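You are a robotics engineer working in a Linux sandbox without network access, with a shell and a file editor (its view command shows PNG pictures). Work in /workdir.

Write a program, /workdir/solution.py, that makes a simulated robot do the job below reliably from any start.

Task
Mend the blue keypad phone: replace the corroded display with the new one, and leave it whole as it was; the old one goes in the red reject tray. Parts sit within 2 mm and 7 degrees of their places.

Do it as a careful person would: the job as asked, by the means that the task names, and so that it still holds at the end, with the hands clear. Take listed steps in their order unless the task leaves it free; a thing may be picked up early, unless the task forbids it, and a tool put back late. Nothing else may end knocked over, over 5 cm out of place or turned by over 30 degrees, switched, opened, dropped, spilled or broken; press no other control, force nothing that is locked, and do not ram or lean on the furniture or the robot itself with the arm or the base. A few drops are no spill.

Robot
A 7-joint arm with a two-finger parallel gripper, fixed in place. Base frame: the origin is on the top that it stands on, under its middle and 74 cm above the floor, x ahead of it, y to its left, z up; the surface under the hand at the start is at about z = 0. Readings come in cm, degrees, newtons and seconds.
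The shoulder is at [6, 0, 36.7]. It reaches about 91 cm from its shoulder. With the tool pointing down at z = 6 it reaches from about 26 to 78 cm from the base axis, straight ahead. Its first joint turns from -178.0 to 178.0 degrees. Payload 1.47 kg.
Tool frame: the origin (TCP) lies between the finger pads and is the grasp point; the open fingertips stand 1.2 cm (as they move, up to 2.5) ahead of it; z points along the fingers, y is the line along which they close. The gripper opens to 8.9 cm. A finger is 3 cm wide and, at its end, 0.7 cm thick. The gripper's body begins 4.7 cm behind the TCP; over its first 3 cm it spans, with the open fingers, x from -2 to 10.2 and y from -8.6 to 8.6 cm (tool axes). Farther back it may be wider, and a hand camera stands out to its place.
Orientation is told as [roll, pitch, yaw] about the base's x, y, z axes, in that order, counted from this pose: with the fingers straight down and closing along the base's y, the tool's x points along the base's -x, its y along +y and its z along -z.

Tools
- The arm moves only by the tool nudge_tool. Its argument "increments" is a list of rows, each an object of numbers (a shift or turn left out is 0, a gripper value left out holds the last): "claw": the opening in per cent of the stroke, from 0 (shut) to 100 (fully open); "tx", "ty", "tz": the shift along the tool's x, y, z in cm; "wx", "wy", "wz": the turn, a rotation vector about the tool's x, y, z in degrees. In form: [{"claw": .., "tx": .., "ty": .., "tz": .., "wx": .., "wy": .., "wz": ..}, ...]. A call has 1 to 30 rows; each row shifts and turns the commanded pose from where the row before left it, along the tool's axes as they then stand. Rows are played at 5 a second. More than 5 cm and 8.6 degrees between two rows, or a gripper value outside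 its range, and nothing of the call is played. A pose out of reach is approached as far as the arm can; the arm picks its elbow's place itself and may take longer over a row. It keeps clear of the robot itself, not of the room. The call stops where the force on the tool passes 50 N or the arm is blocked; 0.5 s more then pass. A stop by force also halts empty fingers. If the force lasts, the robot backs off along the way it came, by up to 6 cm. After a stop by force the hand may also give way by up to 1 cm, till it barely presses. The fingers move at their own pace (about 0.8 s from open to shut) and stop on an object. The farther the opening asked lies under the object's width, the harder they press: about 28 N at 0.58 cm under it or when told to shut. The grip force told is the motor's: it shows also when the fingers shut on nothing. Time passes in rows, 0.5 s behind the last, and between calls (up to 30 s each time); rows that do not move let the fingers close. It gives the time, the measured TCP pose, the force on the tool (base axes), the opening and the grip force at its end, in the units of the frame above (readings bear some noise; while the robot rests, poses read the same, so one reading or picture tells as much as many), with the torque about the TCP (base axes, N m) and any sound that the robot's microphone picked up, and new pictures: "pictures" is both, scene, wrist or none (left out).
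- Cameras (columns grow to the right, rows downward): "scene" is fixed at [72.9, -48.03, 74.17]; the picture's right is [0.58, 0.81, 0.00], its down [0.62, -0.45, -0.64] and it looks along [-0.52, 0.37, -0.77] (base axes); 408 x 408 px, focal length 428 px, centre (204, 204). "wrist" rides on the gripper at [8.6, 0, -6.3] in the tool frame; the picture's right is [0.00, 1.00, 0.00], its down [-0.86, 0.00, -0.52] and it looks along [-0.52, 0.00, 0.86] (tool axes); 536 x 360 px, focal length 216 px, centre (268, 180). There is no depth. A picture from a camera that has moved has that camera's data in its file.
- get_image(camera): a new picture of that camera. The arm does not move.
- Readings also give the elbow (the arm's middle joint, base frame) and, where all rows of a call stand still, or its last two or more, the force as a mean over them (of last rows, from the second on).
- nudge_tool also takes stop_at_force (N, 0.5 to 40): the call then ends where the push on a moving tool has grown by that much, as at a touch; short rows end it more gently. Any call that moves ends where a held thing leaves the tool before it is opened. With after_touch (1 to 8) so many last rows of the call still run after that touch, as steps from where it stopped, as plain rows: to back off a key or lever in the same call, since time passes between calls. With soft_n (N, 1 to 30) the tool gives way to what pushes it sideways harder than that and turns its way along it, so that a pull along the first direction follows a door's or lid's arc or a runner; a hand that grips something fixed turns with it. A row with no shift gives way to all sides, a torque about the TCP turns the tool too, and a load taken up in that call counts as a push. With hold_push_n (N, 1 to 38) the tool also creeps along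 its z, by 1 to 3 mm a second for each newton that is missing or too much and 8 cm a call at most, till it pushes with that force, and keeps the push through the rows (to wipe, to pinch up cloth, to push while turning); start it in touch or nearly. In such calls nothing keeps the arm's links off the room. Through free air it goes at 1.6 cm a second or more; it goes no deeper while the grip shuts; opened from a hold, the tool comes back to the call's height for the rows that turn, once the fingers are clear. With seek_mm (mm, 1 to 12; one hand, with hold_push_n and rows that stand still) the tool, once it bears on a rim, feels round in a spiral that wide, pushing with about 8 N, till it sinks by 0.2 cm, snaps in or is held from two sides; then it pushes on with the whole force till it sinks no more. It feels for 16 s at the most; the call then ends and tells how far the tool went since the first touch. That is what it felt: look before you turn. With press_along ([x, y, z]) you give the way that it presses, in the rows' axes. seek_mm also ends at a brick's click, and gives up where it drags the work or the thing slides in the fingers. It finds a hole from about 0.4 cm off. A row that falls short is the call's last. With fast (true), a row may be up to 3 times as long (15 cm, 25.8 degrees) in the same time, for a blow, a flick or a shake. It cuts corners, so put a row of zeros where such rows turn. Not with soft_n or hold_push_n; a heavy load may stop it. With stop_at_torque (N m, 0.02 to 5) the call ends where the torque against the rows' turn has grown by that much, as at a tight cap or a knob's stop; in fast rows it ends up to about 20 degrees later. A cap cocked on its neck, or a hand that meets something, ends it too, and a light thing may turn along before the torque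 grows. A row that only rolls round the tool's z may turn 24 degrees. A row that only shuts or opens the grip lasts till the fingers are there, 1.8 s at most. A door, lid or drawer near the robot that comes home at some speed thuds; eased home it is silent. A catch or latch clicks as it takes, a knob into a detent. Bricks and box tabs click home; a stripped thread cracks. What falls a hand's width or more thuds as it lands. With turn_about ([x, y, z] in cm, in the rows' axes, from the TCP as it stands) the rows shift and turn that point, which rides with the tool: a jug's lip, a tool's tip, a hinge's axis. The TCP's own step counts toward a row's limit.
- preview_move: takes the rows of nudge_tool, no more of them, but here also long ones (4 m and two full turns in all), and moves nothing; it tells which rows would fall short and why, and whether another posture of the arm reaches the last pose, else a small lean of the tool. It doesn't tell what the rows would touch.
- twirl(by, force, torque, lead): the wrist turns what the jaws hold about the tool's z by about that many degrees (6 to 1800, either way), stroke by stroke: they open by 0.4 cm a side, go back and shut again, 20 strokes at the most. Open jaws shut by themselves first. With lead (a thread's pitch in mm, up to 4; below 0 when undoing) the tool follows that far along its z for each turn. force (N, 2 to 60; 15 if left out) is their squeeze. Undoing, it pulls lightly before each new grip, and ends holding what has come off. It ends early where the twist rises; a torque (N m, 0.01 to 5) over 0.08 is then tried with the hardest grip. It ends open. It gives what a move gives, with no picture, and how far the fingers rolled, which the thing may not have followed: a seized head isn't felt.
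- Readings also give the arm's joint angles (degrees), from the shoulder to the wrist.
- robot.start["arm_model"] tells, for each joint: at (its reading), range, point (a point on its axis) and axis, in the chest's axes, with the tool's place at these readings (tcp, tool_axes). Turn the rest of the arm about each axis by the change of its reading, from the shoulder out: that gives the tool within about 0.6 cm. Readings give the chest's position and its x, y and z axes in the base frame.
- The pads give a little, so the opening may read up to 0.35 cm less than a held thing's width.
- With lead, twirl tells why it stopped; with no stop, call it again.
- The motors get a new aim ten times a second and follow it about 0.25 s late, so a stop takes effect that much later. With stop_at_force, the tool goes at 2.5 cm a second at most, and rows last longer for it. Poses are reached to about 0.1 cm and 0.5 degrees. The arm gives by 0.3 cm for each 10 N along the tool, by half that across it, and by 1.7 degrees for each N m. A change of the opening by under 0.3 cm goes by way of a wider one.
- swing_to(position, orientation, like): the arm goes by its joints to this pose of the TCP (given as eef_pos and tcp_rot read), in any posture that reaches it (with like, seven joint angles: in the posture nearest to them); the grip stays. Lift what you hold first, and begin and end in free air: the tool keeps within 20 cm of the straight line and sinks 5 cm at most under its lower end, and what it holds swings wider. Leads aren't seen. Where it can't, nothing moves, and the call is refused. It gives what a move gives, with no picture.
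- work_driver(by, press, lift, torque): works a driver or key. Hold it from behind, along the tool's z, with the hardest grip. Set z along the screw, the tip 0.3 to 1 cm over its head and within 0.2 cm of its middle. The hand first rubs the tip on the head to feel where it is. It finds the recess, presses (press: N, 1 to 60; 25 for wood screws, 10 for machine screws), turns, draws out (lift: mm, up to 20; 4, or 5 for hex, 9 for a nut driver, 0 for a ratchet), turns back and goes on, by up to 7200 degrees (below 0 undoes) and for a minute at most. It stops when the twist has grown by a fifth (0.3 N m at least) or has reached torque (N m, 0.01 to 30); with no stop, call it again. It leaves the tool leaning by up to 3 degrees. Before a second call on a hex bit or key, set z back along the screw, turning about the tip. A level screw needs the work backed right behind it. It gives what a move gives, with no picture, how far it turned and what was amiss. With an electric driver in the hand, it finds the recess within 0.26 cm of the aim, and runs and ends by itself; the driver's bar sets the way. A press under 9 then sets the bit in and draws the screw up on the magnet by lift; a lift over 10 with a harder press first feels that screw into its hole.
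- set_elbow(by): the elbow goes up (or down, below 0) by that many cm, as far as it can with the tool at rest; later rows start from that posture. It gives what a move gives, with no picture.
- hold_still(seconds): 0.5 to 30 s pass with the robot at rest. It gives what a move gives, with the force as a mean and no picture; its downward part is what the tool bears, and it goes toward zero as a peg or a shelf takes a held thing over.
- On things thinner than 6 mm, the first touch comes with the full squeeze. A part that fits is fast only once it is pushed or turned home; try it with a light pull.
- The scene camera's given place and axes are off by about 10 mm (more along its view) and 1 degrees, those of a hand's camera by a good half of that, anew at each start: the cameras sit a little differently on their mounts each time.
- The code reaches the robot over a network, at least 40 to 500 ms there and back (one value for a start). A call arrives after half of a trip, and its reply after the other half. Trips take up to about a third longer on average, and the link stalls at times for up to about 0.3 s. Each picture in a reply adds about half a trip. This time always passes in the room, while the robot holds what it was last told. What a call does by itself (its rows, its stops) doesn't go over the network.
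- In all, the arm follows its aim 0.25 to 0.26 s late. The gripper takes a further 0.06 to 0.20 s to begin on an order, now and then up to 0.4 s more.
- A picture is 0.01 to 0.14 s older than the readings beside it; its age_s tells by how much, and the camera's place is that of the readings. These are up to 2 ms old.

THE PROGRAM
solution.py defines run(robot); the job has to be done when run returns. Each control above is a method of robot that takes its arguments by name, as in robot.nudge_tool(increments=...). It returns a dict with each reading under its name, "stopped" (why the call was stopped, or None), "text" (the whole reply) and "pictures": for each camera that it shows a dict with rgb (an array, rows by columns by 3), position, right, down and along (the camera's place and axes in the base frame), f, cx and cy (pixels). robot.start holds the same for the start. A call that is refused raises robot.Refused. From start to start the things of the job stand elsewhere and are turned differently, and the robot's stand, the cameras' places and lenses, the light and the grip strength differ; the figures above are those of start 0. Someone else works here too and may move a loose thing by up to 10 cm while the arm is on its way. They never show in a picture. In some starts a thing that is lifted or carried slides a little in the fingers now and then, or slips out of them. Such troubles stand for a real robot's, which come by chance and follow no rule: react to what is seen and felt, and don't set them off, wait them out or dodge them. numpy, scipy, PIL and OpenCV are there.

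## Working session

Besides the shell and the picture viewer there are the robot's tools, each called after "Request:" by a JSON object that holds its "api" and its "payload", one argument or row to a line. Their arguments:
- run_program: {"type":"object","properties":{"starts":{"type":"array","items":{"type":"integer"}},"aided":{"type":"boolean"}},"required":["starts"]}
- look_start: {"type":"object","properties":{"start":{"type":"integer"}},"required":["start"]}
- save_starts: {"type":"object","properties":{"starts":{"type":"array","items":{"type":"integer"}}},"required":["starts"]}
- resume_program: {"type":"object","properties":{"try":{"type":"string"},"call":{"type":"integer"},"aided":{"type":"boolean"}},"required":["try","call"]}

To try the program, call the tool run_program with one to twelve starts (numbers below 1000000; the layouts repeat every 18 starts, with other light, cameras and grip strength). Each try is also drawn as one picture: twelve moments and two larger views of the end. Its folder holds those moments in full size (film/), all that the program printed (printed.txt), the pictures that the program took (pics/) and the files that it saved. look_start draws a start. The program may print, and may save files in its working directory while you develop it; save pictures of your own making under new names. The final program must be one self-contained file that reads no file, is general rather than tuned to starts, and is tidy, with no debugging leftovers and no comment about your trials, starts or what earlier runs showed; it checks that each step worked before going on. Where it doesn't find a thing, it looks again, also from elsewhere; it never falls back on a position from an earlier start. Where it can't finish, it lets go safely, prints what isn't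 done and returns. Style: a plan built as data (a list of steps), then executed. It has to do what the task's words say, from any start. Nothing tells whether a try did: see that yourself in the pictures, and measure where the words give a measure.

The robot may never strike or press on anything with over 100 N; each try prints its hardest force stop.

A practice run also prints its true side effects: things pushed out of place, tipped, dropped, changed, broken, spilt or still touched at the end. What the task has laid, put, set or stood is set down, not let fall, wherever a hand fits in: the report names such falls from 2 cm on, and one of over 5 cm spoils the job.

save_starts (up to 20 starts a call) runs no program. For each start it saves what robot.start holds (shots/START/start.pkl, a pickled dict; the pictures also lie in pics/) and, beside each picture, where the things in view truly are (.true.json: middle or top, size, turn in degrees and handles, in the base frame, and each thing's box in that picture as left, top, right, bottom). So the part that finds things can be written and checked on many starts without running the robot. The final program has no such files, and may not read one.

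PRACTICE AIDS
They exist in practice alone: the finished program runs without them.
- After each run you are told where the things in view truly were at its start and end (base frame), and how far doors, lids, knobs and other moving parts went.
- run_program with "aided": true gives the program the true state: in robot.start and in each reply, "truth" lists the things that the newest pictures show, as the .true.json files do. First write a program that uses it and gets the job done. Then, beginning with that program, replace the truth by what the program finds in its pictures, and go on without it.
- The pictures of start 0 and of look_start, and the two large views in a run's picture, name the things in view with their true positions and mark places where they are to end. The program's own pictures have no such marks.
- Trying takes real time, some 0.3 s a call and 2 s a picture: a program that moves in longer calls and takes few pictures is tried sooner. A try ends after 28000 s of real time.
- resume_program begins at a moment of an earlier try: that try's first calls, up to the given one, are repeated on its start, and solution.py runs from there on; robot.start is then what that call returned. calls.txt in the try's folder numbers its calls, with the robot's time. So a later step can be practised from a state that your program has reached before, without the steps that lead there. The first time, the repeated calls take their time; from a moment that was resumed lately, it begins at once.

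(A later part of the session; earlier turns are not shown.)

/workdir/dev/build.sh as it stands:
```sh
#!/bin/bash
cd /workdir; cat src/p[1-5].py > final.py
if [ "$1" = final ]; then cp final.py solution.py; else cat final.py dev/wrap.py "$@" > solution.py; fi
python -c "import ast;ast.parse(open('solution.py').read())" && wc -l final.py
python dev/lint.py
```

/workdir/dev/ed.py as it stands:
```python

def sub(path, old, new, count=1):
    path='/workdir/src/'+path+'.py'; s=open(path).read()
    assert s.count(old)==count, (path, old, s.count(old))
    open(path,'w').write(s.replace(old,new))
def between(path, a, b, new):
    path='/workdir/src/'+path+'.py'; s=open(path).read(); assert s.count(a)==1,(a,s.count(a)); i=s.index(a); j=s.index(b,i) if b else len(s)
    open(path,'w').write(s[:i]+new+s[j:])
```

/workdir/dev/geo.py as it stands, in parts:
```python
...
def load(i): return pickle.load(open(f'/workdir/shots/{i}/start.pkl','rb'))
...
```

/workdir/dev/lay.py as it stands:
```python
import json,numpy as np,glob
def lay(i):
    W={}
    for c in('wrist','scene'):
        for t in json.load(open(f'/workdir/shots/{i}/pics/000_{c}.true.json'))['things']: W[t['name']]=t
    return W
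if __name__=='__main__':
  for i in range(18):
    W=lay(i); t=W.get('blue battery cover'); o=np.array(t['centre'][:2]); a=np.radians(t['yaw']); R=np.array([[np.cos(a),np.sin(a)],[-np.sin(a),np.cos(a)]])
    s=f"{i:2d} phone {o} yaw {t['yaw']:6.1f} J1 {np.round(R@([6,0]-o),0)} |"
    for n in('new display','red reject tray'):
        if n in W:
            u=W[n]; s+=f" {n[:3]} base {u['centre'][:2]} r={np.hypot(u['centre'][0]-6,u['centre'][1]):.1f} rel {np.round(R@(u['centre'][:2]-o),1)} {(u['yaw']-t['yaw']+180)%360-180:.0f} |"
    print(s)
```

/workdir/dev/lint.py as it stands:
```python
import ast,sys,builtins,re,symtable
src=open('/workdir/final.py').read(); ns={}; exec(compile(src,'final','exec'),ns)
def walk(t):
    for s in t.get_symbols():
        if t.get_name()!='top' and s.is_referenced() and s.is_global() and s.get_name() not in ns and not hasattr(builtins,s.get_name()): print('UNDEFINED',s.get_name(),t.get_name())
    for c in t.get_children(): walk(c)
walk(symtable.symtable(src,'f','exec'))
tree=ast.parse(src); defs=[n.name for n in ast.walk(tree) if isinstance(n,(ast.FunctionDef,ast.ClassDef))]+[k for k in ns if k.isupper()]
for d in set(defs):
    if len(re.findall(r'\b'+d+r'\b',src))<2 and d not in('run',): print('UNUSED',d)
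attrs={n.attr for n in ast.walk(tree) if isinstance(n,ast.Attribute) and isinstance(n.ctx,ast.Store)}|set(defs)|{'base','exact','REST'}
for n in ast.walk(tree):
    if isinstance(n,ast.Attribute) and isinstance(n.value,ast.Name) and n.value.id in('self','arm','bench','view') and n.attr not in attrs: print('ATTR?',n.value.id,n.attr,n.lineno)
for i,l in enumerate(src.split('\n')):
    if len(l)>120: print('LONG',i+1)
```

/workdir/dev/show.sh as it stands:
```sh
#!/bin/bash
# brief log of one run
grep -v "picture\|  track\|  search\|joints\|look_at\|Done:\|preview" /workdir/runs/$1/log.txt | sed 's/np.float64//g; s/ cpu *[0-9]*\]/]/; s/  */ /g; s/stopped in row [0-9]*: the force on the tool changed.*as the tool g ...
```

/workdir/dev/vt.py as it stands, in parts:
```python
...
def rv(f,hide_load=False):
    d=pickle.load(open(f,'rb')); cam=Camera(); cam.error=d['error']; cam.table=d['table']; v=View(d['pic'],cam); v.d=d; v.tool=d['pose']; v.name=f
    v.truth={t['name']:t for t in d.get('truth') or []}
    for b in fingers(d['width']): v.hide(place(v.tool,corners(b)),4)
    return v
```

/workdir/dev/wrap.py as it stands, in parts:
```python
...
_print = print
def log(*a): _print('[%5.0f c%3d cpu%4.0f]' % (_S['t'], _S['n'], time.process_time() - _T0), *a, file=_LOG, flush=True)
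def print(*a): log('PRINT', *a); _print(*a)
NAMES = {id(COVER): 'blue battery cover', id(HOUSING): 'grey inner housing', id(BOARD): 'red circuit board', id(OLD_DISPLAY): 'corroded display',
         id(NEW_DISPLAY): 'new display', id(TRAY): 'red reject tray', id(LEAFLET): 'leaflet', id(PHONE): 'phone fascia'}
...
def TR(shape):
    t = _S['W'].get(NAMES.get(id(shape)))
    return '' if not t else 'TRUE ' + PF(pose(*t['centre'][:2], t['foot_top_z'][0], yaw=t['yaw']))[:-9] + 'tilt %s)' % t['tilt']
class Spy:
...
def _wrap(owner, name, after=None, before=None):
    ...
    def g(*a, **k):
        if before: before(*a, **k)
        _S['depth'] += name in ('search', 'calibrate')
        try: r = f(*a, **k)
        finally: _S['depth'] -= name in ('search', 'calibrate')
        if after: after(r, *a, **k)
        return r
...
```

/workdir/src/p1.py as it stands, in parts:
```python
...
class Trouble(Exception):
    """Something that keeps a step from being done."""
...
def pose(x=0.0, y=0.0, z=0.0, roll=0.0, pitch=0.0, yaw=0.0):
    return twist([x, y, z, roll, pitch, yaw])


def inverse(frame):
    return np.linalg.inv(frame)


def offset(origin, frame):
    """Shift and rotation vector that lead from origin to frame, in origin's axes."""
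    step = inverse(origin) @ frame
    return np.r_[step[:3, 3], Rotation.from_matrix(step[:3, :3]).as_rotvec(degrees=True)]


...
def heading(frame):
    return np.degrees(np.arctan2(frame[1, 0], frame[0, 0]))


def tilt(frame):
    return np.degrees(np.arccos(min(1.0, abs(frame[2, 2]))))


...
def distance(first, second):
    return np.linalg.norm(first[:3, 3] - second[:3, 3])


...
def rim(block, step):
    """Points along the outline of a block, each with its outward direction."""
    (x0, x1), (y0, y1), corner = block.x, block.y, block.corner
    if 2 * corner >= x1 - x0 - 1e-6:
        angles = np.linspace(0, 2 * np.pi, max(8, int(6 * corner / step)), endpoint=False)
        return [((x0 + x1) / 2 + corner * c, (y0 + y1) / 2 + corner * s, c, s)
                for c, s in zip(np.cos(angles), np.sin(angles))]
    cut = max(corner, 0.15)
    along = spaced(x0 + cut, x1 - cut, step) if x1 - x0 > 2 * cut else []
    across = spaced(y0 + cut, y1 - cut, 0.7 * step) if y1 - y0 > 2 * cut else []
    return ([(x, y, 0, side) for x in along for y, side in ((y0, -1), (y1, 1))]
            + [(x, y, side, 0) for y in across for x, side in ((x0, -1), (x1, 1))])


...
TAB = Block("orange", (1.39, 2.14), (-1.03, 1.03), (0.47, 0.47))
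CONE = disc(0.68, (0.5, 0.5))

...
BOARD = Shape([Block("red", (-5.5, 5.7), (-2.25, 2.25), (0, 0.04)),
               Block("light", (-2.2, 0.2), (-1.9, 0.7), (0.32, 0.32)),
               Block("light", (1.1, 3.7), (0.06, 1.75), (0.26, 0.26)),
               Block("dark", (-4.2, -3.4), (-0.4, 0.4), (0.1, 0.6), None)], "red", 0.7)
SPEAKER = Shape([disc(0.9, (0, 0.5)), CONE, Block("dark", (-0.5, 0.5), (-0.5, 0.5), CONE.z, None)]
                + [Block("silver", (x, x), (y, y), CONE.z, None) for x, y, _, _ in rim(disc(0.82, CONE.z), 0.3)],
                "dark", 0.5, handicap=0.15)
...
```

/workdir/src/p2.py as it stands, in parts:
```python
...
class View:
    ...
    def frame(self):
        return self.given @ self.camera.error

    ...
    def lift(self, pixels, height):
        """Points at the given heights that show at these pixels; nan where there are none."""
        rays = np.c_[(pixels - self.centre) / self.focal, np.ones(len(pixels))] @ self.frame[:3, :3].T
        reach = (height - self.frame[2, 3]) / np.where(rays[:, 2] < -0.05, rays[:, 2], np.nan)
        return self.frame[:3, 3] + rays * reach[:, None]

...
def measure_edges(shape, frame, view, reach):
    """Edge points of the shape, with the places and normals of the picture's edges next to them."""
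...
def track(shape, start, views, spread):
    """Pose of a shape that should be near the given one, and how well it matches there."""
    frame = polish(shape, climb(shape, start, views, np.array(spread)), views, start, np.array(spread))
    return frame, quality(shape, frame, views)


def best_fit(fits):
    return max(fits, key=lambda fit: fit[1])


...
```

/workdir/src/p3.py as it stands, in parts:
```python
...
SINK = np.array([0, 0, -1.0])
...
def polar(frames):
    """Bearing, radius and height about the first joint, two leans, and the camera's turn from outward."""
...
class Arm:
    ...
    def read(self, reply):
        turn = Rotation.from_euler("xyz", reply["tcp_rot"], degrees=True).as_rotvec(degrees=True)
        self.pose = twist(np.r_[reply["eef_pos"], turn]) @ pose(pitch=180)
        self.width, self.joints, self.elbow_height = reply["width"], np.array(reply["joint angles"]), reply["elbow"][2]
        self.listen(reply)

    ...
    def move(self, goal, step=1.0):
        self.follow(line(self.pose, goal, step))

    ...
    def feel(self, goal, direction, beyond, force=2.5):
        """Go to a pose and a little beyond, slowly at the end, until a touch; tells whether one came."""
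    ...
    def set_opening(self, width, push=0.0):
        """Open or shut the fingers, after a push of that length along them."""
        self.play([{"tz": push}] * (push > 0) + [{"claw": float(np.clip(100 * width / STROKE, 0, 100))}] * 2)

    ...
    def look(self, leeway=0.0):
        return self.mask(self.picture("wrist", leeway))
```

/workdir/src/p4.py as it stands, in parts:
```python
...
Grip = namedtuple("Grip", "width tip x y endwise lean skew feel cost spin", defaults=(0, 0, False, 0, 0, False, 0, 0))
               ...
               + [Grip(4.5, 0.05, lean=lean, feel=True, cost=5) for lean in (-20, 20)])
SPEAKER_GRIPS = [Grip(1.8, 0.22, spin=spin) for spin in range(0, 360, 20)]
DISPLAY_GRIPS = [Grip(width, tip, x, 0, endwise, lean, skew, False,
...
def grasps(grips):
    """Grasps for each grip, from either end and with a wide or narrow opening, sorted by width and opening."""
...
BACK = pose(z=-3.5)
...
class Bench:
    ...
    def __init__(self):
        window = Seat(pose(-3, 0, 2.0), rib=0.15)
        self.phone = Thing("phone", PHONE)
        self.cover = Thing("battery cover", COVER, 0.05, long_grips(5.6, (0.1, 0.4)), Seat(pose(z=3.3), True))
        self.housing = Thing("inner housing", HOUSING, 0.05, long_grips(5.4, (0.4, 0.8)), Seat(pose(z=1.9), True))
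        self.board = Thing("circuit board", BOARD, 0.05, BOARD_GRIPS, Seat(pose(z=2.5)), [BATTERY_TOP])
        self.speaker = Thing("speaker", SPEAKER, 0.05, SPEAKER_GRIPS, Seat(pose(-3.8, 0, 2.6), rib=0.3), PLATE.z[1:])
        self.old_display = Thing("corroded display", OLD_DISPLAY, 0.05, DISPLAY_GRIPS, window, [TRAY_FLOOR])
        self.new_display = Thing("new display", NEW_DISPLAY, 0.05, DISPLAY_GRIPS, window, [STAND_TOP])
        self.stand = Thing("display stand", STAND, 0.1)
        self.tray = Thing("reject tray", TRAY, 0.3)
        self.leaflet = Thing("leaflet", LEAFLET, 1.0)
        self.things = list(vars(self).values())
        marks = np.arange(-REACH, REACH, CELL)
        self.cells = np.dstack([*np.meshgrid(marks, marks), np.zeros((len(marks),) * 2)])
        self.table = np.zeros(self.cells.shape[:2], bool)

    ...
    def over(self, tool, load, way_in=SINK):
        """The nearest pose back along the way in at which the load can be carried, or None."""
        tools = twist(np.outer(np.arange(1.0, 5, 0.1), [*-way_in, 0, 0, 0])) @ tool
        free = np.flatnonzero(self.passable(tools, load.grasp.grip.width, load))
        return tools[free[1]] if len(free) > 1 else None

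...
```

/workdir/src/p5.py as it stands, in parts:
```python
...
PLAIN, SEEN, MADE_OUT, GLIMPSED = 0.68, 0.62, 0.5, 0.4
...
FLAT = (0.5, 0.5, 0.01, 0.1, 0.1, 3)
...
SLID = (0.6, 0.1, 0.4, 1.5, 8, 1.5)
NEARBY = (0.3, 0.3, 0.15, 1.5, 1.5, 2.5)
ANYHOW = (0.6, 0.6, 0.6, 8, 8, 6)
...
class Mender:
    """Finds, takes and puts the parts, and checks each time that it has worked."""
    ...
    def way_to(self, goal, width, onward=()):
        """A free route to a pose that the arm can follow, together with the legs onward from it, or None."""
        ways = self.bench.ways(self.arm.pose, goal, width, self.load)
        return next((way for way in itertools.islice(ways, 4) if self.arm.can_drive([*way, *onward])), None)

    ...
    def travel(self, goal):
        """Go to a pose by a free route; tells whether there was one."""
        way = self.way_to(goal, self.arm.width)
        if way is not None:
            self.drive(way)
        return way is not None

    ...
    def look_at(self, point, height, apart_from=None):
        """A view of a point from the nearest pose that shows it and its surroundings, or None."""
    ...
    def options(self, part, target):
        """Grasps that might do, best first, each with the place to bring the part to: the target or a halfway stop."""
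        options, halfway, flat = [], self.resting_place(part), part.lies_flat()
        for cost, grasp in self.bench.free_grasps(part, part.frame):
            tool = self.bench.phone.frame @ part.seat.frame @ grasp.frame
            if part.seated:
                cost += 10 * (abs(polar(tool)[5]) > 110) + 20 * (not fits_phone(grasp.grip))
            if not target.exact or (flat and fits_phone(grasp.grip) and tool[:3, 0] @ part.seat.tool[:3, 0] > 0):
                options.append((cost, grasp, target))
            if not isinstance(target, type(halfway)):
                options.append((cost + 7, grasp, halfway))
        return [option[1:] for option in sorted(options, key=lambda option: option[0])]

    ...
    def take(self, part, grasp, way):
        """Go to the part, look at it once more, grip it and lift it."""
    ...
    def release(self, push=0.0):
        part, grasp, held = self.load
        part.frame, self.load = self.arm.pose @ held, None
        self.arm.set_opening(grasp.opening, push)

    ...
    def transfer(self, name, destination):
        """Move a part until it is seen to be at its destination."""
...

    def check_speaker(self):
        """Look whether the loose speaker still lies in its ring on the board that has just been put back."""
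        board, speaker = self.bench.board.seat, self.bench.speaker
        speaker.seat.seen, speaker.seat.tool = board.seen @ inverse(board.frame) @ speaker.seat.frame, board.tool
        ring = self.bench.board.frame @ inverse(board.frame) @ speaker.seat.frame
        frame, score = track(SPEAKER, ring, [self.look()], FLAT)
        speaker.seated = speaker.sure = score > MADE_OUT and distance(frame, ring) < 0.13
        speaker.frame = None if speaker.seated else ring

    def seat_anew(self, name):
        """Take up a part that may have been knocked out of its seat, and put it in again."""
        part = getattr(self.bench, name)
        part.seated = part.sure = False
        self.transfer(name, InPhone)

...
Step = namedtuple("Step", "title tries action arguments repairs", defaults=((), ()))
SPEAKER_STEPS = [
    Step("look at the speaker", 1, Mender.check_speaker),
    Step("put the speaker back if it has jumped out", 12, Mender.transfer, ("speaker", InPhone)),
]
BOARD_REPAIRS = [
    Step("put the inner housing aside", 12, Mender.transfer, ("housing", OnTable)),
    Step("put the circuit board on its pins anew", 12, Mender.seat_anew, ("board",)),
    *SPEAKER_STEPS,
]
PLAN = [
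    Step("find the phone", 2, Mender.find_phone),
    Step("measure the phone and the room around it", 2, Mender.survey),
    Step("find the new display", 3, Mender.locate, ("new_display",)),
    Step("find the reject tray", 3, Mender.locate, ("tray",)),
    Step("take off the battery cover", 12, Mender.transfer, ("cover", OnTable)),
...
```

```bash
cd /workdir && cat > /tmp/e.py <<'EOF'
from ed import *
sub('p5', "tool = self.bench.phone.frame @ part.seat.frame @ grasp.frame", "tool = self.bench.phone.frame @ part.seat.frame @ inverse(grasp.held)")
EOF
cd dev && PYTHONPATH=. python /tmp/e.py && cd .. && sed -i "s/NAMES = {id(COVER)/NAMES = {id(SPEAKER): 'round speaker', id(COVER)/" dev/wrap.py && cat >> dev/wrap.py <<'EOF'
_wrap(Mender, 'work_free', lambda r, m: log('  worked free', polar(m.arm.pose), m.arm.joints.round()))
_wrap(Mender, 'check_speaker', lambda r, m: log('  speaker seated', m.bench.speaker.seated, TR(SPEAKER)))
EOF
cat > dev/spk.py <<'EOF'

# practice: take the speaker out of its ring, leave it somewhere, and see whether the program puts it back
def scatter(m, kind):
    b, arm = m.bench, m.arm; part = b.speaker
    rng = np.random.default_rng(int(abs(m.scene_view.frame[0, 3]) * 1000) + kind)
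    part.frame, part.sure, part.seated = part.seat.seen, True, True
    grasp = [g for gs in grasps([Grip(1.8, 0.25, feel=True)]).values() for g in gs if (part.frame @ g.frame)[:3, 0] @ part.seat.tool[:3, 0] > 0][0]
    arm.set_opening(grasp.opening)
    m.take(part, grasp, m.way_to(part.frame @ grasp.frame @ BACK, grasp.opening))
    a = rng.uniform(0, 6.28); r = rng.uniform(0.3, 1.0)
    h = offset(b.phone.frame, b.housing.frame)
    spot = [pose(-3.8 + 0.6 * r * np.cos(a), r * np.sin(a), 2.9), pose(rng.uniform(-6, 0), np.sign(h[1]) * rng.uniform(6.5, 8), 0)][kind % 2]
    tool = b.phone.frame @ spot @ inverse(m.load.held)
    m.travel(b.over(tool, m.load)); arm.feel(tool, SINK, 0.4); m.release(); arm.move(arm.pose @ BACK)
    part.frame = None
    arm.set_opening(5.5); m.travel(b.board.seat.tool @ BACK)
def tell(m):
    m.look(); _print('SPEAKER', m.bench.speaker.seated, TR(SPEAKER), 'c', _S['n'])
_P = _print
def print(*a):
    log('PRINT', *a)
    if not a[0].startswith('Done'): _P(a[0][:80])
PLAN[6:] = [PLAN[6], PLAN[9], SPEAKER_STEPS[0]] + [s for k in range(3) for s in (Step('scatter', 1, scatter, (k,)), SPEAKER_STEPS[0], Step('tell', 1, tell), SPEAKER_STEPS[1], Step('tell', 1, tell))]
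EOF
dev/build.sh dev/spk.py
```

```text
1787 final.py
```

Request:
{"api": "run_program", "payload": {
  "starts": [1,7,16],
  "aided": true
}}

```text
start 1: the program ran to its end; ended at 482 s after 413 calls; force stops 0; side effects: none; picture: runs/069_start1/film.png
truly, at the start (base frame, cm): new display middle [6.0, -16.9, 1.6], turned 163.0 degrees; grey inner housing middle [17.7, -24.7, 2.7], turned 135.0 degrees; blue battery cover middle [17.7, -24.7, 3.7], turned 135.0 degrees; tray top [33.6, -44.7, 0.4], turned 114.0 degrees
truly, at the end (base frame, cm): new display middle [6.0, -16.9, 1.6], turned 163.0 degrees; red circuit board middle [17.8, -24.8, 2.8], turned 130.0 degrees; round speaker middle [20.7, -27.7, 3.1], turned -34.0 degrees; purple keypad-phone battery middle [25.8, -13.9, 1.7], turned 135.0 degrees; phone fascia middle [17.7, -24.7, 2.2], turned 135.0 degrees; grey inner housing middle [27.1, -15.1, 0.9], turned 135.0 degrees; blue battery cover middle [36.8, -29.1, 0.4], turned 135.0 degrees; tray top [33.6, -44.7, 0.4], turned 114.0 degrees; small parts board middle [6.0, -16.9, 0.7], turned 163.0 degrees; leaflet middle [1.9, -40.6, 13.3], turned 135.0 degrees; red reject tray middle [33.6, -44.7, 1.0], turned 114.0 degrees
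SPEAKER False TRUE (-3.59 -0.90 2.80 yaw 0.7 tilt 0) c 157
Trying again: the speaker does not lie in its seat.
SPEAKER True TRUE (-3.94 0.02 2.60 yaw 99.7 tilt 9) c 217
SPEAKER False TRUE (-2.00 -7.63 0.00 yaw 99.7 tilt 0) c 235
Trying again: the speaker does not lie in its seat.
SPEAKER True TRUE (-3.94 -0.12 2.70 yaw 122.7 tilt 7) c 311
SPEAKER False TRUE (-4.08 0.72 2.60 yaw 131.7 tilt 14) c 328
SPEAKER True TRUE (-4.15 -0.05 2.60 yaw -169.3 tilt 12) c 360

start 7: the program ran to its end; ended at 509 s after 412 calls; force stops 0; side effects: none; picture: runs/069_start7/film.png
truly, at the start (base frame, cm): new display middle [-2.7, -19.6, 1.6], turned 163.0 degrees; phone fascia middle [10.6, -24.7, 2.2], turned 135.0 degrees; grey inner housing middle [10.6, -24.7, 2.7], turned 135.0 degrees; blue battery cover middle [10.6, -24.7, 3.7], turned 135.0 degrees; tray top [27.5, -44.9, 0.4], turned 123.0 degrees; leaflet middle [0.2, -44.7, 13.3], turned 135.0 degrees; red reject tray middle [27.5, -44.9, 1.0], turned 123.0 degrees; small parts board middle [-2.7, -19.6, 0.7], turned 163.0 degrees
truly, at the end (base frame, cm): new display middle [-2.7, -19.6, 1.6], turned 163.0 degrees; red circuit board middle [10.5, -24.7, 2.7], turned 134.0 degrees; round speaker middle [13.4, -27.5, 3.0], turned -163.0 degrees; purple keypad-phone battery middle [23.1, -18.1, 1.7], turned 135.0 degrees; phone fascia middle [10.6, -24.7, 2.2], turned 135.0 degrees; grey inner housing middle [24.3, -19.4, 0.9], turned 135.0 degrees; blue battery cover middle [33.9, -33.3, 0.4], turned 135.0 degrees; tray top [27.5, -44.9, 0.4], turned 123.0 degrees; small parts board middle [-2.7, -19.6, 0.7], turned 163.0 degrees; leaflet middle [0.2, -44.7, 13.3], turned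 135.0 degrees; red reject tray middle [27.5, -44.9, 1.0], turned 123.0 degrees
SPEAKER False TRUE (-3.29 0.41 2.80 yaw 0.2 tilt 0) c 171
SPEAKER True TRUE (-3.85 -0.02 2.60 yaw -40.8 tilt 0) c 210
SPEAKER False TRUE (-5.74 -6.74 0.00 yaw -40.8 tilt 0) c 228
Trying again: the speaker does not lie in its seat.
Trying again: the fingers did not close on the speaker.
SPEAKER True TRUE (-3.71 -0.02 2.60 yaw 52.2 tilt 0) c 311
SPEAKER False TRUE (-3.57 0.12 2.50 yaw 54.2 tilt 11) c 328
SPEAKER True TRUE (-3.92 -0.09 2.60 yaw 62.2 tilt 9) c 358

start 16: the program ran to its end; ended at 404 s after 386 calls; force stops 0; side effects: none; picture: runs/069_start16/film.png
truly, at the start (base frame, cm): new display middle [56.5, 7.8, 1.6], turned -32.0 degrees; phone fascia middle [35.0, 10.0, 2.2], turned 0.0 degrees; grey inner housing middle [35.0, 10.0, 2.7], turned 0.0 degrees; blue battery cover middle [35.0, 10.0, 3.7], turned 0.0 degrees; tray top [16.5, 14.2, 0.4], turned 15.0 degrees; leaflet middle [35.0, 32.4, 13.3], turned 0.0 degrees; small parts board middle [56.5, 7.8, 0.7], turned -32.0 degrees; red reject tray middle [16.5, 14.2, 1.0], turned 15.0 degrees
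truly, at the end (base frame, cm): new display middle [56.5, 7.8, 1.6], turned -32.0 degrees; red circuit board middle [35.1, 10.0, 2.7], turned -1.0 degrees; round speaker middle [31.2, 10.1, 2.9], turned -97.0 degrees; purple keypad-phone battery middle [36.9, -3.5, 1.7], turned 0.0 degrees; phone fascia middle [35.0, 10.0, 2.2], turned 0.0 degrees; grey inner housing middle [35.1, -3.5, 0.9], turned 0.0 degrees; blue battery cover middle [51.2, -3.5, 0.4], turned 0.0 degrees; red reject tray middle [16.5, 14.2, 1.0], turned 15.0 degrees; leaflet middle [35.0, 32.4, 13.3], turned 0.0 degrees; small parts board middle [56.5, 7.8, 0.7], turned -32.0 degrees
SPEAKER False TRUE (-4.13 0.91 2.80 yaw 0.0 tilt 0) c 147
SPEAKER True TRUE (-3.53 0.01 2.60 yaw 56.0 tilt 9) c 188
SPEAKER False TRUE (-3.03 -6.79 0.00 yaw 55.0 tilt 0) c 206
SPEAKER True TRUE (-3.83 0.01 2.60 yaw -33.0 tilt 0) c 256
SPEAKER False TRUE (-3.73 -0.29 2.50 yaw -33.0 tilt 11) c 273
Trying again: the fingers did not close on the speaker.
SPEAKER True TRUE (-3.73 0.11 2.60 yaw -97.0 tilt 0) c 335
```

```bash
cd /workdir; sed -n '/c157\b/,/c217/p' runs/069_start1/log.txt | grep -v "picture\|joints\|preview\|Done" | sed 's/np.float64//g; s/ cpu *[0-9]*\]/]/; s/  */ /g; s/round speaker//; s/from ([^)]*)//' | cut -c1-190 | grep -v "track  2"; echo; dev/show.sh 069_start16 200 | sed -n '/c147/,/c188/p' | tail -12
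```

```text
[ 218 c158] ELBOW [-17. 6. -41. 167. 25. 9. -38.] 65.37 -> [-17. 6. -41. 167. 25. 9. -37.] [11.74, -5.3, 65.23] [ 0.05 -0.02 0.02]
[ 223 c161] swing [-65. 0. 0. 160. 0. 20. 0.] [-63. -25. -1. 142. -1. 62. 0.] 
[ 228 c165] look_at (-3.81 0.01 2.60 yaw -135.3 tilt 0.0) 10 ('(0.39 -1.48 9.90 yaw 164.4 tilt 0.2)', 'psi 2')
[ 228 c165] search  1.18 (-3.61 -1.00 2.41 yaw -144.2 tilt 6.5) 0.70 (11.39 0.36 -3.60 yaw -142.6 tilt 18.6) 0.60 (7.99 0.55 -3.16 yaw -135.8 tilt 15.3) TRUE (-3.59 -0.90 2.80 yaw 0.7 tilt 0
[ 228 c165] track  1 q 1.18 (-3.65 -0.93 2.58 yaw 0.1 tilt 0.6)  TRUE (-3.59 -0.90 2.80 yaw 0.7 tilt 0)
[ 232 c169] look_at (-3.65 -0.93 2.58 yaw -135.3 tilt 0.0) 10 ('(0.54 -5.22 9.98 yaw -165.5 tilt 0.0)', 'psi 24')
[ 232 c169] search  1.06 (-3.39 -0.36 1.86 yaw -139.7 tilt 11.9) 0.34 (-4.36 2.43 0.80 yaw -143.6 tilt 7.3) TRUE (-3.59 -0.90 2.80 yaw 0.7 tilt 0)
[ 232 c169] track  1 q 1.08 (-3.67 -0.81 2.60 yaw 0.1 tilt 2.8)  TRUE (-3.59 -0.90 2.80 yaw 0.7 tilt 0)
[ 232 c169] noted speaker (-3.67 -0.89 2.60 yaw -138.3 tilt 0.0) TRUE (-3.59 -0.90 2.80 yaw 0.7 tilt 0)
[ 235 c170] choose speaker InPhone ((1.8, 0.22, 0, 0, False, 0, 0, False, 0.0, 60), 2.8, 'psi -62', 'InPhone')
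[ 242 c176] track  1 q 0.98 (-3.66 -0.99 2.65 yaw -138.3 tilt 0.2)  TRUE (-3.59 -0.90 2.80 yaw 0.7 tilt 0)
[ 242 c176] noted speaker (-3.66 -1.02 2.60 yaw -138.3 tilt 0.0) TRUE (-3.59 -0.90 2.80 yaw 0.7 tilt 0)
[ 246 c178] feel False F 2.5 miss [-0.01 -0.06 0.15] None
[ 247 c179] reach_in True [-0.09 0.01 -0.08 0.1 -0.2 0.34]
[ 249 c180] opening 1.2000000000000002 1.74
[ 258 c186] carried to (-3.80 -0.00 2.60 yaw 0.0 tilt 0.0) at (-3.78 0.03 3.99 yaw -0.2 tilt 0.1)
[ 258 c187] track  1 q 1.05 (-3.75 0.08 3.99 yaw -0.2 tilt 0.1)  TRUE (-3.87 0.09 4.20 yaw 78.7 tilt 0)
[ 258 c187] track  1 q 1.07 (-3.70 0.08 3.95 yaw -0.2 tilt 0.5)  TRUE (-3.87 0.09 4.20 yaw 78.7 tilt 0)
[ 258 c187] close_up [ 0.03 0.04 -0. -0. -0. -0. ] vs seen [ 0.09 0.07 1.38 0.09 0.02 -0.22] in tool [ 0.06 -0.04 -2.78 0. -0. 180. ] w 1.74
[ 263 c191] lined [-0. -0.02 -0.06 0.09 0.02 0.28]
[ 266 c192] sink True F 2.5 z 5.39
[ 266 c192] miss [0.03 0. 0. ] [-0.01 0.02 0. 0.09 0.02 0.28]
[ 267 c194] track  1 q 1.00 (-3.78 -0.01 2.61 yaw 0.0 tilt 0.0)  TRUE (-3.94 0.02 2.60 yaw 79.7 tilt 8)
[ 267 c194] track  1 q 1.11 (-3.72 -0.01 2.42 yaw 0.0 tilt 6.5)  TRUE (-3.94 0.02 2.60 yaw 79.7 tilt 8)
[ 267 c194] close_up [ 0.12 -0.02 -0.19 0.02 6.52 -0. ] vs seen [ 0.12 -0.02 -0.19 0.02 6.52 -0. ] in tool [ -0.06 -0.01 -2.96 -10.03 0.69 179.46] w 2.78
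[ 267 c194] miss [ 0.18 -0.09 -0.19] [ 0.12 -0.02 -0.19 0.02 6.52 -0. ]
[ 269 c196] track  1 q 1.13 (-3.79 -0.01 2.39 yaw 0.0 tilt 6.4)  TRUE (-3.94 0.02 2.60 yaw 79.7 tilt 8)
[ 269 c196] noted speaker (-3.83 -0.01 2.60 yaw 0.0 tilt 0.0) TRUE (-3.94 0.02 2.60 yaw 79.7 tilt 8)
[ 270 c197] PRINT Trying again: the speaker does not lie in its seat.
[ 270 c197] choose speaker InPhone ((1.8, 0.22, 0, 0, False, 0, 0, False, 0.0, 340), 2.8, 'psi -2', 'InPhone')
[ 273 c200] track  1 q 1.09 (-3.81 -0.05 2.52 yaw 0.0 tilt 0.7)  TRUE (-3.94 0.02 2.60 yaw 79.7 tilt 8)
[ 273 c200] noted speaker (-3.84 -0.03 2.60 yaw 0.0 tilt 0.0) TRUE (-3.94 0.02 2.60 yaw 79.7 tilt 8)
[ 277 c202] feel False F 2.5 miss [-0.08 -0.08 0.08] None
[ 278 c203] reach_in False [ 0.03 -0.07 0.02 -0. -0.1 -0.38]
[ 280 c204] opening 1.2000000000000002 1.74
[ 285 c207] carried to (-3.80 -0.00 2.60 yaw 0.0 tilt 0.0) at (-3.84 -0.00 4.13 yaw -0.4 tilt 0.1)
[ 285 c208] track  1 q 1.00 (-3.77 0.03 4.13 yaw -0.4 tilt 0.1)  TRUE (-3.80 0.02 4.00 yaw 99.7 tilt 8)
[ 285 c208] track  1 q 1.08 (-3.67 0.02 3.89 yaw -0.4 tilt 7.2)  TRUE (-3.80 0.02 4.00 yaw 99.7 tilt 8)
[ 285 c208] close_up [ 0.17 0.02 -0.24 -0.66 7.19 0.04] vs seen [ 0.16 0.01 1.28 -0.55 7.21 -0.38] in tool [ -0.2 -0.02 -2.92 11.28 1.04 -179.6 ] w 1.74
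[ 289 c211] lined [ 0.02 -0. 0.05 -0.08 -0.19 0.35]
[ 292 c212] sink True F 2.5 z 5.46
[ 292 c212] miss [ 0.02 -0.02 -0.02] [-0.02 0. -0.02 -0.08 -0.19 0.35]
[ 293 c214] track  1 q 0.92 (-3.75 0.00 2.61 yaw 0.0 tilt 0.0)  TRUE (-3.94 0.02 2.60 yaw 99.7 tilt 9)
[ 293 c214] track  1 q 0.92 (-3.92 -0.00 2.75 yaw 0.0 tilt 0.4)  TRUE (-3.94 0.02 2.60 yaw 99.7 tilt 9)
[ 293 c214] close_up [ 0.09 -0.01 0. 0. -0. 0. ] vs seen [ 0.09 -0.01 0. 0. -0. 0. ] in tool [ -0.31 -0.01 -2.92 -11.56 -0.95 179.31] w 2.81
[ 293 c214] miss [0.09 0. 0. ] [ 0.09 -0.01 0. 0. -0. 0. ]
[ 295 c216] track  1 q 1.00 (-3.77 0.00 2.57 yaw 0.0 tilt 0.4)  TRUE (-3.94 0.02 2.60 yaw 99.7 tilt 9)
[ 295 c216] noted speaker (-3.78 -0.00 2.60 yaw 0.0 tilt 0.0) TRUE (-3.94 0.02 2.60 yaw 99.7 tilt 9)
```

```bash
cd /workdir && f() { sed -n "/$2\b/,/$3/p" runs/$1/log.txt | grep -v "picture\|joints\|preview\|Done\|search\|look_at\|ELBOW\|swing\|feel\|carried" | sed 's/np.float64//g; s/ cpu *[0-9]*\]/]/; s/  */ /g; s/round speaker//; s/from ([^)]*)//; s/yaw [-0-9.]* //g; s/vs seen.*//' | cut -c1-130 | grep -v "track  2" | sed -n '/choose/,$p' | head -$4; echo; }; f 069_start1 c235 c311 16; f 069_start7 c228 c311 24; f 069_start16 c206 c256 15
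```

```text
[ 335 c246] choose speaker InPhone ((1.8, 0.22, 0, 0, False, 0, 0, False, 0.0, 120), 2.8, 'psi -4', 'InPhone')
[ 338 c249] track  1 q 1.02 (-2.01 -7.56 -0.09 tilt 0.3)  TRUE (-2.00 -7.63 0.00 tilt 0)
[ 338 c249] noted speaker (-2.07 -7.55 0.00 tilt 0.0) TRUE (-2.00 -7.63 0.00 tilt 0)
[ 342 c252] reach_in False [-0.04 -0.04 0.02 0.3 -0. -0.19]
[ 344 c253] opening 1.2000000000000002 1.78
[ 351 c258] track  1 q 1.06 (-3.83 0.03 3.95 tilt 0.3)  TRUE (-3.80 0.02 4.00 tilt 0)
[ 351 c258] track  1 q 1.06 (-3.66 0.04 3.78 tilt 0.4)  TRUE (-3.80 0.02 4.00 tilt 0)
[ 351 c258] close_up [-0. 0.05 -0. -0. 0. 0. ] 
[ 355 c261] lined [ 0.01 0.01 0.04 0.19 -0.07 0.18]
[ 356 c262] sink True F 2.5 z 5.66
[ 356 c262] miss [0.06 0.38 0.37] [-0.03 -0.05 0.37 0.19 -0.07 0.18]
[ 358 c264] track  1 q 1.02 (-3.75 -0.05 3.64 tilt 0.2)  TRUE (-3.59 -0.06 3.50 tilt 4)
[ 358 c264] track  1 q 1.05 (-3.55 -0.05 3.47 tilt 3.4)  TRUE (-3.59 -0.06 3.50 tilt 4)
[ 358 c264] close_up [ 0.18 -0.01 -0.17 -0.13 -3.33 -0. ] 
[ 368 c271] lined [ 0.02 -0. -0.02 -0.03 0.2 -0.43]
[ 370 c272] sink True F 2.5 z 5.59

[ 345 c241] choose speaker InPhone ((1.8, 0.22, 0, 0, False, 0, 0, False, 0.0, 40), 2.8, 'psi -76', 'InPhone')
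[ 350 c245] track  1 q 0.86 (-5.78 -6.69 -0.03 tilt 0.1)  TRUE (-5.74 -6.74 0.00 tilt 0)
[ 350 c245] noted speaker (-5.78 -6.66 0.00 tilt 0.0) TRUE (-5.74 -6.74 0.00 tilt 0)
[ 358 c251] reach_in False [ 0.01 -0.06 0.04 -0. 0.1 0.04]
[ 360 c252] opening 1.2000000000000002 1.81
[ 372 c260] track  1 q 1.06 (-3.85 0.02 3.96 tilt 0.1)  TRUE (-3.85 -0.02 4.00 tilt 0)
[ 372 c260] track  1 q 1.08 (-3.67 0.02 3.79 tilt 0.5)  TRUE (-3.85 -0.02 4.00 tilt 0)
[ 372 c260] close_up [ 0.04 0.01 -0. -0. 0. 0. ] 
[ 379 c265] lined [-0.02 0. 0.13 -0.1 0.13 0. ]
[ 382 c266] sink True F 2.5 z 5.34
[ 382 c266] miss [0.03 0.08 0.08] [-0.03 0.01 0.08 -0.1 0.13 0. ]
[ 383 c268] track  1 q 1.11 (-3.79 0.03 2.60 tilt 0.0)  TRUE (-3.85 -0.02 2.60 tilt 0)
[ 383 c268] track  1 q 1.14 (-3.58 0.02 2.40 tilt 1.5)  TRUE (-3.85 -0.02 2.60 tilt 0)
[ 383 c268] close_up [ 0.24 0.03 -0.21 0.07 -1.42 0. ] 
[ 383 c268] miss [ 0.24 -0.18 -0.21] [ 0.24 0.03 -0.21 0.07 -1.42 0. ]
[ 386 c270] track  1 q 1.13 (-3.66 0.02 2.40 tilt 1.5)  TRUE (-3.85 -0.02 2.60 tilt 0)
[ 386 c270] noted speaker (-3.81 0.02 2.60 tilt 0.0) TRUE (-3.85 -0.02 2.60 tilt 0)
[ 387 c271] PRINT Trying again: the speaker does not lie in its seat.
[ 387 c271] choose speaker InPhone ((1.8, 0.22, 0, 0, False, 0, 0, False, 0.0, 320), 2.8, 'psi -10', 'InPhone')
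[ 392 c275] track  1 q 1.11 (-3.78 0.03 2.54 tilt 0.2)  TRUE (-3.85 -0.02 2.60 tilt 0)
[ 392 c275] noted speaker (-3.82 0.06 2.60 tilt 0.0) TRUE (-3.85 -0.02 2.60 tilt 0)
[ 398 c279] reach_in True [ 0.02 -0.06 -0.06 -0.3 -0.3 -0.1 ]
[ 403 c282] PRINT Trying again: the fingers did not close on the speaker.
[ 406 c285] track  1 q 1.14 (-3.73 0.06 2.42 tilt 0.6)  TRUE (-3.78 0.05 2.60 tilt 0)

[ 271 c224] choose speaker InPhone ((1.8, 0.22, 0, 0, False, 0, 0, False, 0.0, 80), 2.8, 'psi 81', 'InPhone')
[ 274 c228] track  1 q 0.96 (-3.06 -6.83 -0.01 tilt 0.1)  TRUE (-3.03 -6.79 0.00 tilt 0)
[ 274 c228] noted speaker (-3.06 -6.82 0.00 tilt 0.0) TRUE (-3.03 -6.79 0.00 tilt 0)
[ 281 c234] reach_in False [-0.02 0.01 0.03 0.1 0.3 0.02]
[ 283 c235] opening 1.2000000000000002 1.78
[ 292 c242] track  1 q 0.82 (-3.87 -0.02 4.07 tilt 0.2)  TRUE (-3.83 0.01 4.10 tilt 1)
[ 292 c242] track  1 q 0.84 (-4.07 -0.02 3.86 tilt 3.8)  TRUE (-3.83 0.01 4.10 tilt 1)
[ 292 c242] close_up [-0.05 -0.03 -0. -0. -0. -0. ] 
[ 302 c250] lined [ 0.03 0.01 -0.04 -0. 0.14 -0.01]
[ 304 c251] sink True F 2.5 z 5.32
[ 304 c251] miss [0.05 0.04 0.03] [-0.04 0.03 0.03 -0. 0.14 -0.11]
[ 305 c253] track  1 q 0.96 (-3.85 0.01 2.62 tilt 0.1)  TRUE (-3.83 0.01 2.60 tilt 0)
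[ 305 c253] track  1 q 0.96 (-3.90 0.01 2.57 tilt 1.0)  TRUE (-3.83 0.01 2.60 tilt 0)
[ 305 c253] close_up [-0.04 0. 0. 0. 0. -0. ] 
[ 305 c253] miss [0.04 0. 0. ] [-0.04 0. 0. 0. 0. -0. ]
```

```bash
cd /workdir && cat > dev/t52.py <<'EOF'
from vt import *
from multiprocessing import Pool
def job(p):
    d=pickle.load(open(p,'rb')); T={t['name']:t for t in d.get('truth') or []}
    if 'round speaker' not in T or d['pic']['rgb'].shape[1]!=536 or d['load']: return
    s=T['round speaker']; P=d['things']['phone']
    if s['foot_top_z'] not in([2.6,3.1],[0,.5]) or s['tilt']>0: return
    v=rv(p); v.leeway=0.35; dist=np.linalg.norm(v.frame[:3,3]-s['centre'])
    if dist>15: return
    F,q=track(SPEAKER,pose(*s['centre'][:2],s['foot_top_z'][0]),[v],FLAT)
    if q<.6: return
    i,px,n=measure_edges(SPEAKER,F,v,2.0); out=[]
    for sel in ((SPEAKER.block[i]==0)&(SPEAKER.wall[i]<0),SPEAKER.block[i]==1):
        pts=v.lift(px[sel],F[2,3]+.5)[:,:2]-F[:2,3]
        if len(pts)<12: return
        r=least_squares(lambda x:np.linalg.norm(pts-x[:2],axis=1)-x[2],[0,0,.8],loss='soft_l1',f_scale=.02); out.append(r.x[2])
    F2,q2=track(SPEAKER,F,[v],(0.5,0.5,0.4,8,8,1))
    return np.r_[s['foot_top_z'][0],dist,q,out,q2-q,F2[2,3]-F[2,3],tilt(F2)]
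ps=sorted(glob.glob('/workdir/runs/06[1-9]_*/*.pkl'))
with Pool(2) as pool: R=np.array([r for r in pool.map(job,ps,20) if r is not None])
np.set_printoptions(precision=3)
for name,A in (('table',R[R[:,0]==0]),('near',R[(R[:,0]>0)&(R[:,1]<11.5)]),('far',R[(R[:,0]>0)&(R[:,1]>11.5)])):
    print(name,len(A))
    for q in (2,50,98) if len(A) else (): print(q,np.nanpercentile(A,q,axis=0))
EOF
cd dev && time OMP_NUM_THREADS=1 python t52.py
```

```text
Traceback (most recent call last):
  File "/workdir/dev/t52.py", line 22, in <module>
    for name,A in (('table',R[R[:,0]==0]),('near',R[(R[:,0]>0)&(R[:,1]<11.5)]),('far',R[(R[:,0]>0)&(R[:,1]>11.5)])):
                              ~^^^^^
IndexError: too many indices for array: array is 1-dimensional, but 2 were indexed

real	0m15.738s
user	0m25.541s
sys	0m3.778s
```

```bash
cd /workdir && sed -i 's/int(6 \* corner \/ step)/int(12 * corner \/ step)/; s/rim(disc(0.82, CONE.z), 0.3)/rim(disc(0.82, CONE.z), 0.6)/' src/p1.py && cd dev && time OMP_NUM_THREADS=1 python t52.py
```

```text
table 3
2 [ 0.    14.105  0.876  0.884  0.648  0.006 -0.352  0.489]
50 [ 0.    14.248  0.957  0.903  0.663  0.008 -0.212  1.435]
98 [ 0.    14.578  1.008  0.907  0.667  0.011 -0.117  2.664]
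near 52
2 [ 2.6    8.134  1.042  0.87   0.656  0.001 -0.272  0.25 ]
50 [ 2.6    9.87   1.113  0.886  0.672  0.005 -0.148  0.89 ]
98 [ 2.6   11.474  1.25   0.9    0.682  0.019 -0.055  1.662]
far 101
2 [ 2.6   11.64   0.708  0.873  0.654 -0.207 -0.259  0.209]
50 [ 2.6   13.648  1.07   0.897  0.671  0.005 -0.129  1.192]
98 [ 2.6   14.843  1.179  0.924  0.682  0.031  0.718  9.979]
real	0m17.833s
user	0m30.511s
sys	0m3.445s
```

```bash
cd /workdir && sed -i 's/disc(0.9, (0, 0.5))/disc(0.885, (0, 0.5))/; s/CONE = disc(0.68,/CONE = disc(0.67,/' src/p1.py && cat > dev/t53.py <<'EOF'
from vt import *
from multiprocessing import Pool
def job(p):
    d=pickle.load(open(p,'rb')); T={t['name']:t for t in d.get('truth') or []}
    if 'round speaker' not in T or 'red circuit board' not in T or d['pic']['rgb'].shape[1]!=536 or d['load']: return
    s=T['round speaker']; P=d['things']['phone']; G=inverse(P)@d['pose']; c=(inverse(P)@[*s['centre'],1])[:3]
    if np.hypot(c[0]+3.8,c[1])>.5 or c[2]>3.2 or not 7<G[2,3]<11 or np.hypot(G[0,3]+2,G[1,3])>6: return
    v=rv(p); v.leeway=0.35
    S0=P@pose(-3.8,0,2.6)
    F,q=best_fit(track(SPEAKER,S0,[v],(0.2,0.2,0.1,8,8,1)) for _ in range(2))
    return np.r_[s['tilt'],q,tilt(F),offset(S0,F)[:3],G[0,3],abs(heading(G)),np.linalg.norm(v.frame[:3,3]-s['centre'])]
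ps=sorted(glob.glob('/workdir/runs/06[1-9]_*/*.pkl')+glob.glob('/workdir/runs/05[4-6]_*/*.pkl'))
with Pool(2) as pool: R=np.array([r for r in pool.map(job,ps,20) if r is not None])
print(R[R[:,0]>4])
for A in (R[(R[:,0]==0)&(R[:,7]>90)],R[(R[:,0]==0)&(R[:,7]<90)]):
    print(len(A))
    for q in (0,5,50,95,100): print(q,np.nanpercentile(A,q,axis=0))
EOF
cd dev && time OMP_NUM_THREADS=1 python t53.py
```

```text
[[  8.     1.14   5.81  -0.1   -0.01  -0.04  -3.73 179.82  14.18]
 [  8.     1.13   6.07  -0.12  -0.03  -0.04  -3.83 159.78  14.11]
 [  9.     1.11   7.26  -0.08   0.03  -0.04  -4.87 179.72  14.47]
 [  9.     1.11   7.22  -0.09   0.03  -0.04  -4.87 179.72  14.46]
 [  9.     1.13   7.03  -0.12   0.03  -0.04  -3.93 179.88  14.19]
 [  6.     1.07   5.14  -0.09   0.17   0.02  -3.61 179.92  14.35]
 [  6.     1.11   5.18  -0.04   0.11   0.02  -3.96 160.18  14.09]
 [  7.     1.05   6.97  -0.03  -0.08   0.03  -3.34 179.82  14.25]
 [  7.     1.05   7.53  -0.04  -0.08   0.03  -3.34 179.82  14.27]
 [  7.     1.06   8.18   0.01  -0.11   0.04  -3.86 179.82  14.1 ]
 [ 12.     1.04   8.44  -0.19  -0.04  -0.04  -4.94 179.72  14.06]
 [ 12.     1.05   8.1   -0.19  -0.03  -0.04  -4.94 179.72  14.05]
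 [  9.     0.9    5.35   0.1    0.06  -0.01  -3.66   0.25  14.5 ]
 [  9.     0.93   5.54   0.1    0.05  -0.01  -3.66   0.25  14.51]
 [  9.     0.94   5.35   0.1    0.02  -0.01  -3.84   0.15  14.39]
 [ 11.     0.78   9.08  -0.14  -0.32   0.05  -0.02   0.05  16.39]
 [ 11.     0.78   8.47  -0.14  -0.32   0.05  -0.02   0.05  16.4 ]
 [ 11.     1.12   6.02  -0.07  -0.35   0.06  -5.74  30.05  14.97]
 [ 11.     1.01   4.62  -0.08  -0.29   0.    -5.97  29.85  14.79]
 [ 11.     0.95   7.51  -0.09  -0.35   0.07  -3.8   20.75  14.58]
 [ 11.     1.13   5.35  -0.04  -0.24   0.04  -5.99  29.85  14.6 ]
 [ 11.     0.96   5.55  -0.06  -0.19   0.01  -3.77  29.85  15.56]
 [ 11.     1.07   7.61   0.01  -0.25   0.06  -3.8   60.45  14.59]
 [ 11.     1.23   6.98   0.29   0.17   0.07   0.09 179.49  11.64]
 [ 11.     1.23   7.03   0.29   0.15   0.07   0.09 179.49  11.65]
 [ 11.     1.14   6.66   0.3    0.13   0.03  -2.41 135.21  14.11]
 [ 11.     1.19   7.6    0.3    0.2    0.08  -0.59 165.09  14.31]
 [ 11.     1.11   8.36   0.31   0.14   0.06  -3.58 170.21  13.89]
 [  9.     1.14   4.99  -0.12  -0.05  -0.01  -3.03 179.99  13.86]
 [  9.     1.14   4.64  -0.11  -0.04  -0.01  -3.03 179.99  13.86]]
124
0 [  0.     1.04   0.03  -0.08  -0.13  -0.04  -3.94 105.08  11.13]
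5 [  0.     1.1    0.24  -0.06  -0.04  -0.03  -3.74 164.62  11.46]
50 [  0.     1.15   0.9   -0.02   0.01  -0.01  -0.01 179.82  12.43]
95 [  0.     1.18   1.62   0.02   0.08   0.01   0.55 179.99  14.23]
100 [  0.     1.24   1.95   0.04   0.11   0.03   2.9  180.    16.26]
82
0 [ 0.    0.62  0.58 -0.08 -0.05 -0.21 -4.37  0.01 12.58]
5 [ 0.    0.66  1.04 -0.05 -0.03 -0.02 -4.1   0.03 13.63]
50 [ 0.    0.84  2.14 -0.    0.02 -0.   -0.12  0.24 16.39]
95 [ 0.    1.    3.51  0.05  0.1   0.01  0.04 58.4  17.74]
100 [ 0.    1.07  4.54  0.66  0.12  0.03  0.16 74.58 18.93]
real	0m28.139s
user	0m47.639s
sys	0m5.441s
```

```bash
cd /workdir && cat > /tmp/e.py <<'EOF'
from ed import *
between('p5', "    def check_speaker(self):", "    def seat_anew(self, name):", '''    def sees_speaker_in(self, ring):
        """Whether the speaker is seen to lie flat in its ring, from where the hand is or else from other sides."""
        views = [self.look()]
        for doubts in range(3):
            if doubts:
                views += filter(None, [self.look_at(ring[:3, 3], 8, views[-1])])
            frame, score = track(SPEAKER, ring, views[-2:], TIPPED)
            if score > MADE_OUT and distance(frame, ring) < 0.2 and tilt(frame) < 3.5:
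                return True
        return False

    def restore_speaker(self):
        """Put the loose speaker back into its ring on the board, by way of the table, if it has jumped out."""
        board, speaker = self.bench.board, self.bench.speaker
        ring = board.seat.seen @ inverse(board.seat.frame) @ speaker.seat.frame
        speaker.seat.seen, speaker.seat.tool = ring, board.seat.tool
        for _ in range(4):
            if self.sees_speaker_in(ring):
                return
            speaker.seated = speaker.sure = False
            speaker.frame = ring if speaker.frame is None else speaker.frame
            self.transfer("speaker", OnTable)
            self.transfer("speaker", InPhone)
        raise Trouble("the speaker does not stay in its ring")

''')
between('p5', "SPEAKER_STEPS = [", "BOARD_REPAIRS = [", '''SPEAKER_CHECK = Step("see that the speaker lies in its ring", 8, Mender.restore_speaker)
''')
sub('p5', "*SPEAKER_STEPS", "SPEAKER_CHECK", 2)
sub('p5', "NEARBY = (", "TIPPED = (0.2, 0.2, 0.1, 8, 8, 1)\nNEARBY = (")
sub('p4', "Grip(1.8, 0.22, spin=spin)", "Grip(1.8, 0.3, spin=spin)")
sub('p4', "rib=0.3)", "rib=0.33)")
EOF
cd dev && PYTHONPATH=. python /tmp/e.py && cd .. && sed -i "s/^_wrap(Mender, 'check_speaker'.*/_wrap(Mender, 'sees_speaker_in', lambda r, m, g: log('  speaker in ring', r, TR(SPEAKER)))/" dev/wrap.py && python - <<'EOF'
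s=open('/workdir/dev/spk.py').read()
s=s.replace("grasps([Grip(1.8, 0.25, feel=True)])","grasps([Grip(1.8, 0.32)])")
s=s[:s.index("PLAN[6:]")]+"PLAN[6:] = [PLAN[6], PLAN[9], SPEAKER_CHECK] + [s for k in range(3) for s in (Step('scatter', 1, scatter, (k,)), Step('tell', 1, tell), SPEAKER_CHECK, Step('tell', 1, tell))]\n"
s=s.replace("_print('SPEAKER', m.bench.speaker.seated, TR(SPEAKER), 'c', _S['n'])","_print('SPK', TR(SPEAKER)[5:], 'B', TR(BOARD)[5:], 'c', _S['n'])")
open('/workdir/dev/spk.py','w').write(s)
EOF
dev/build.sh dev/spk.py
```

```text
1801 final.py
```

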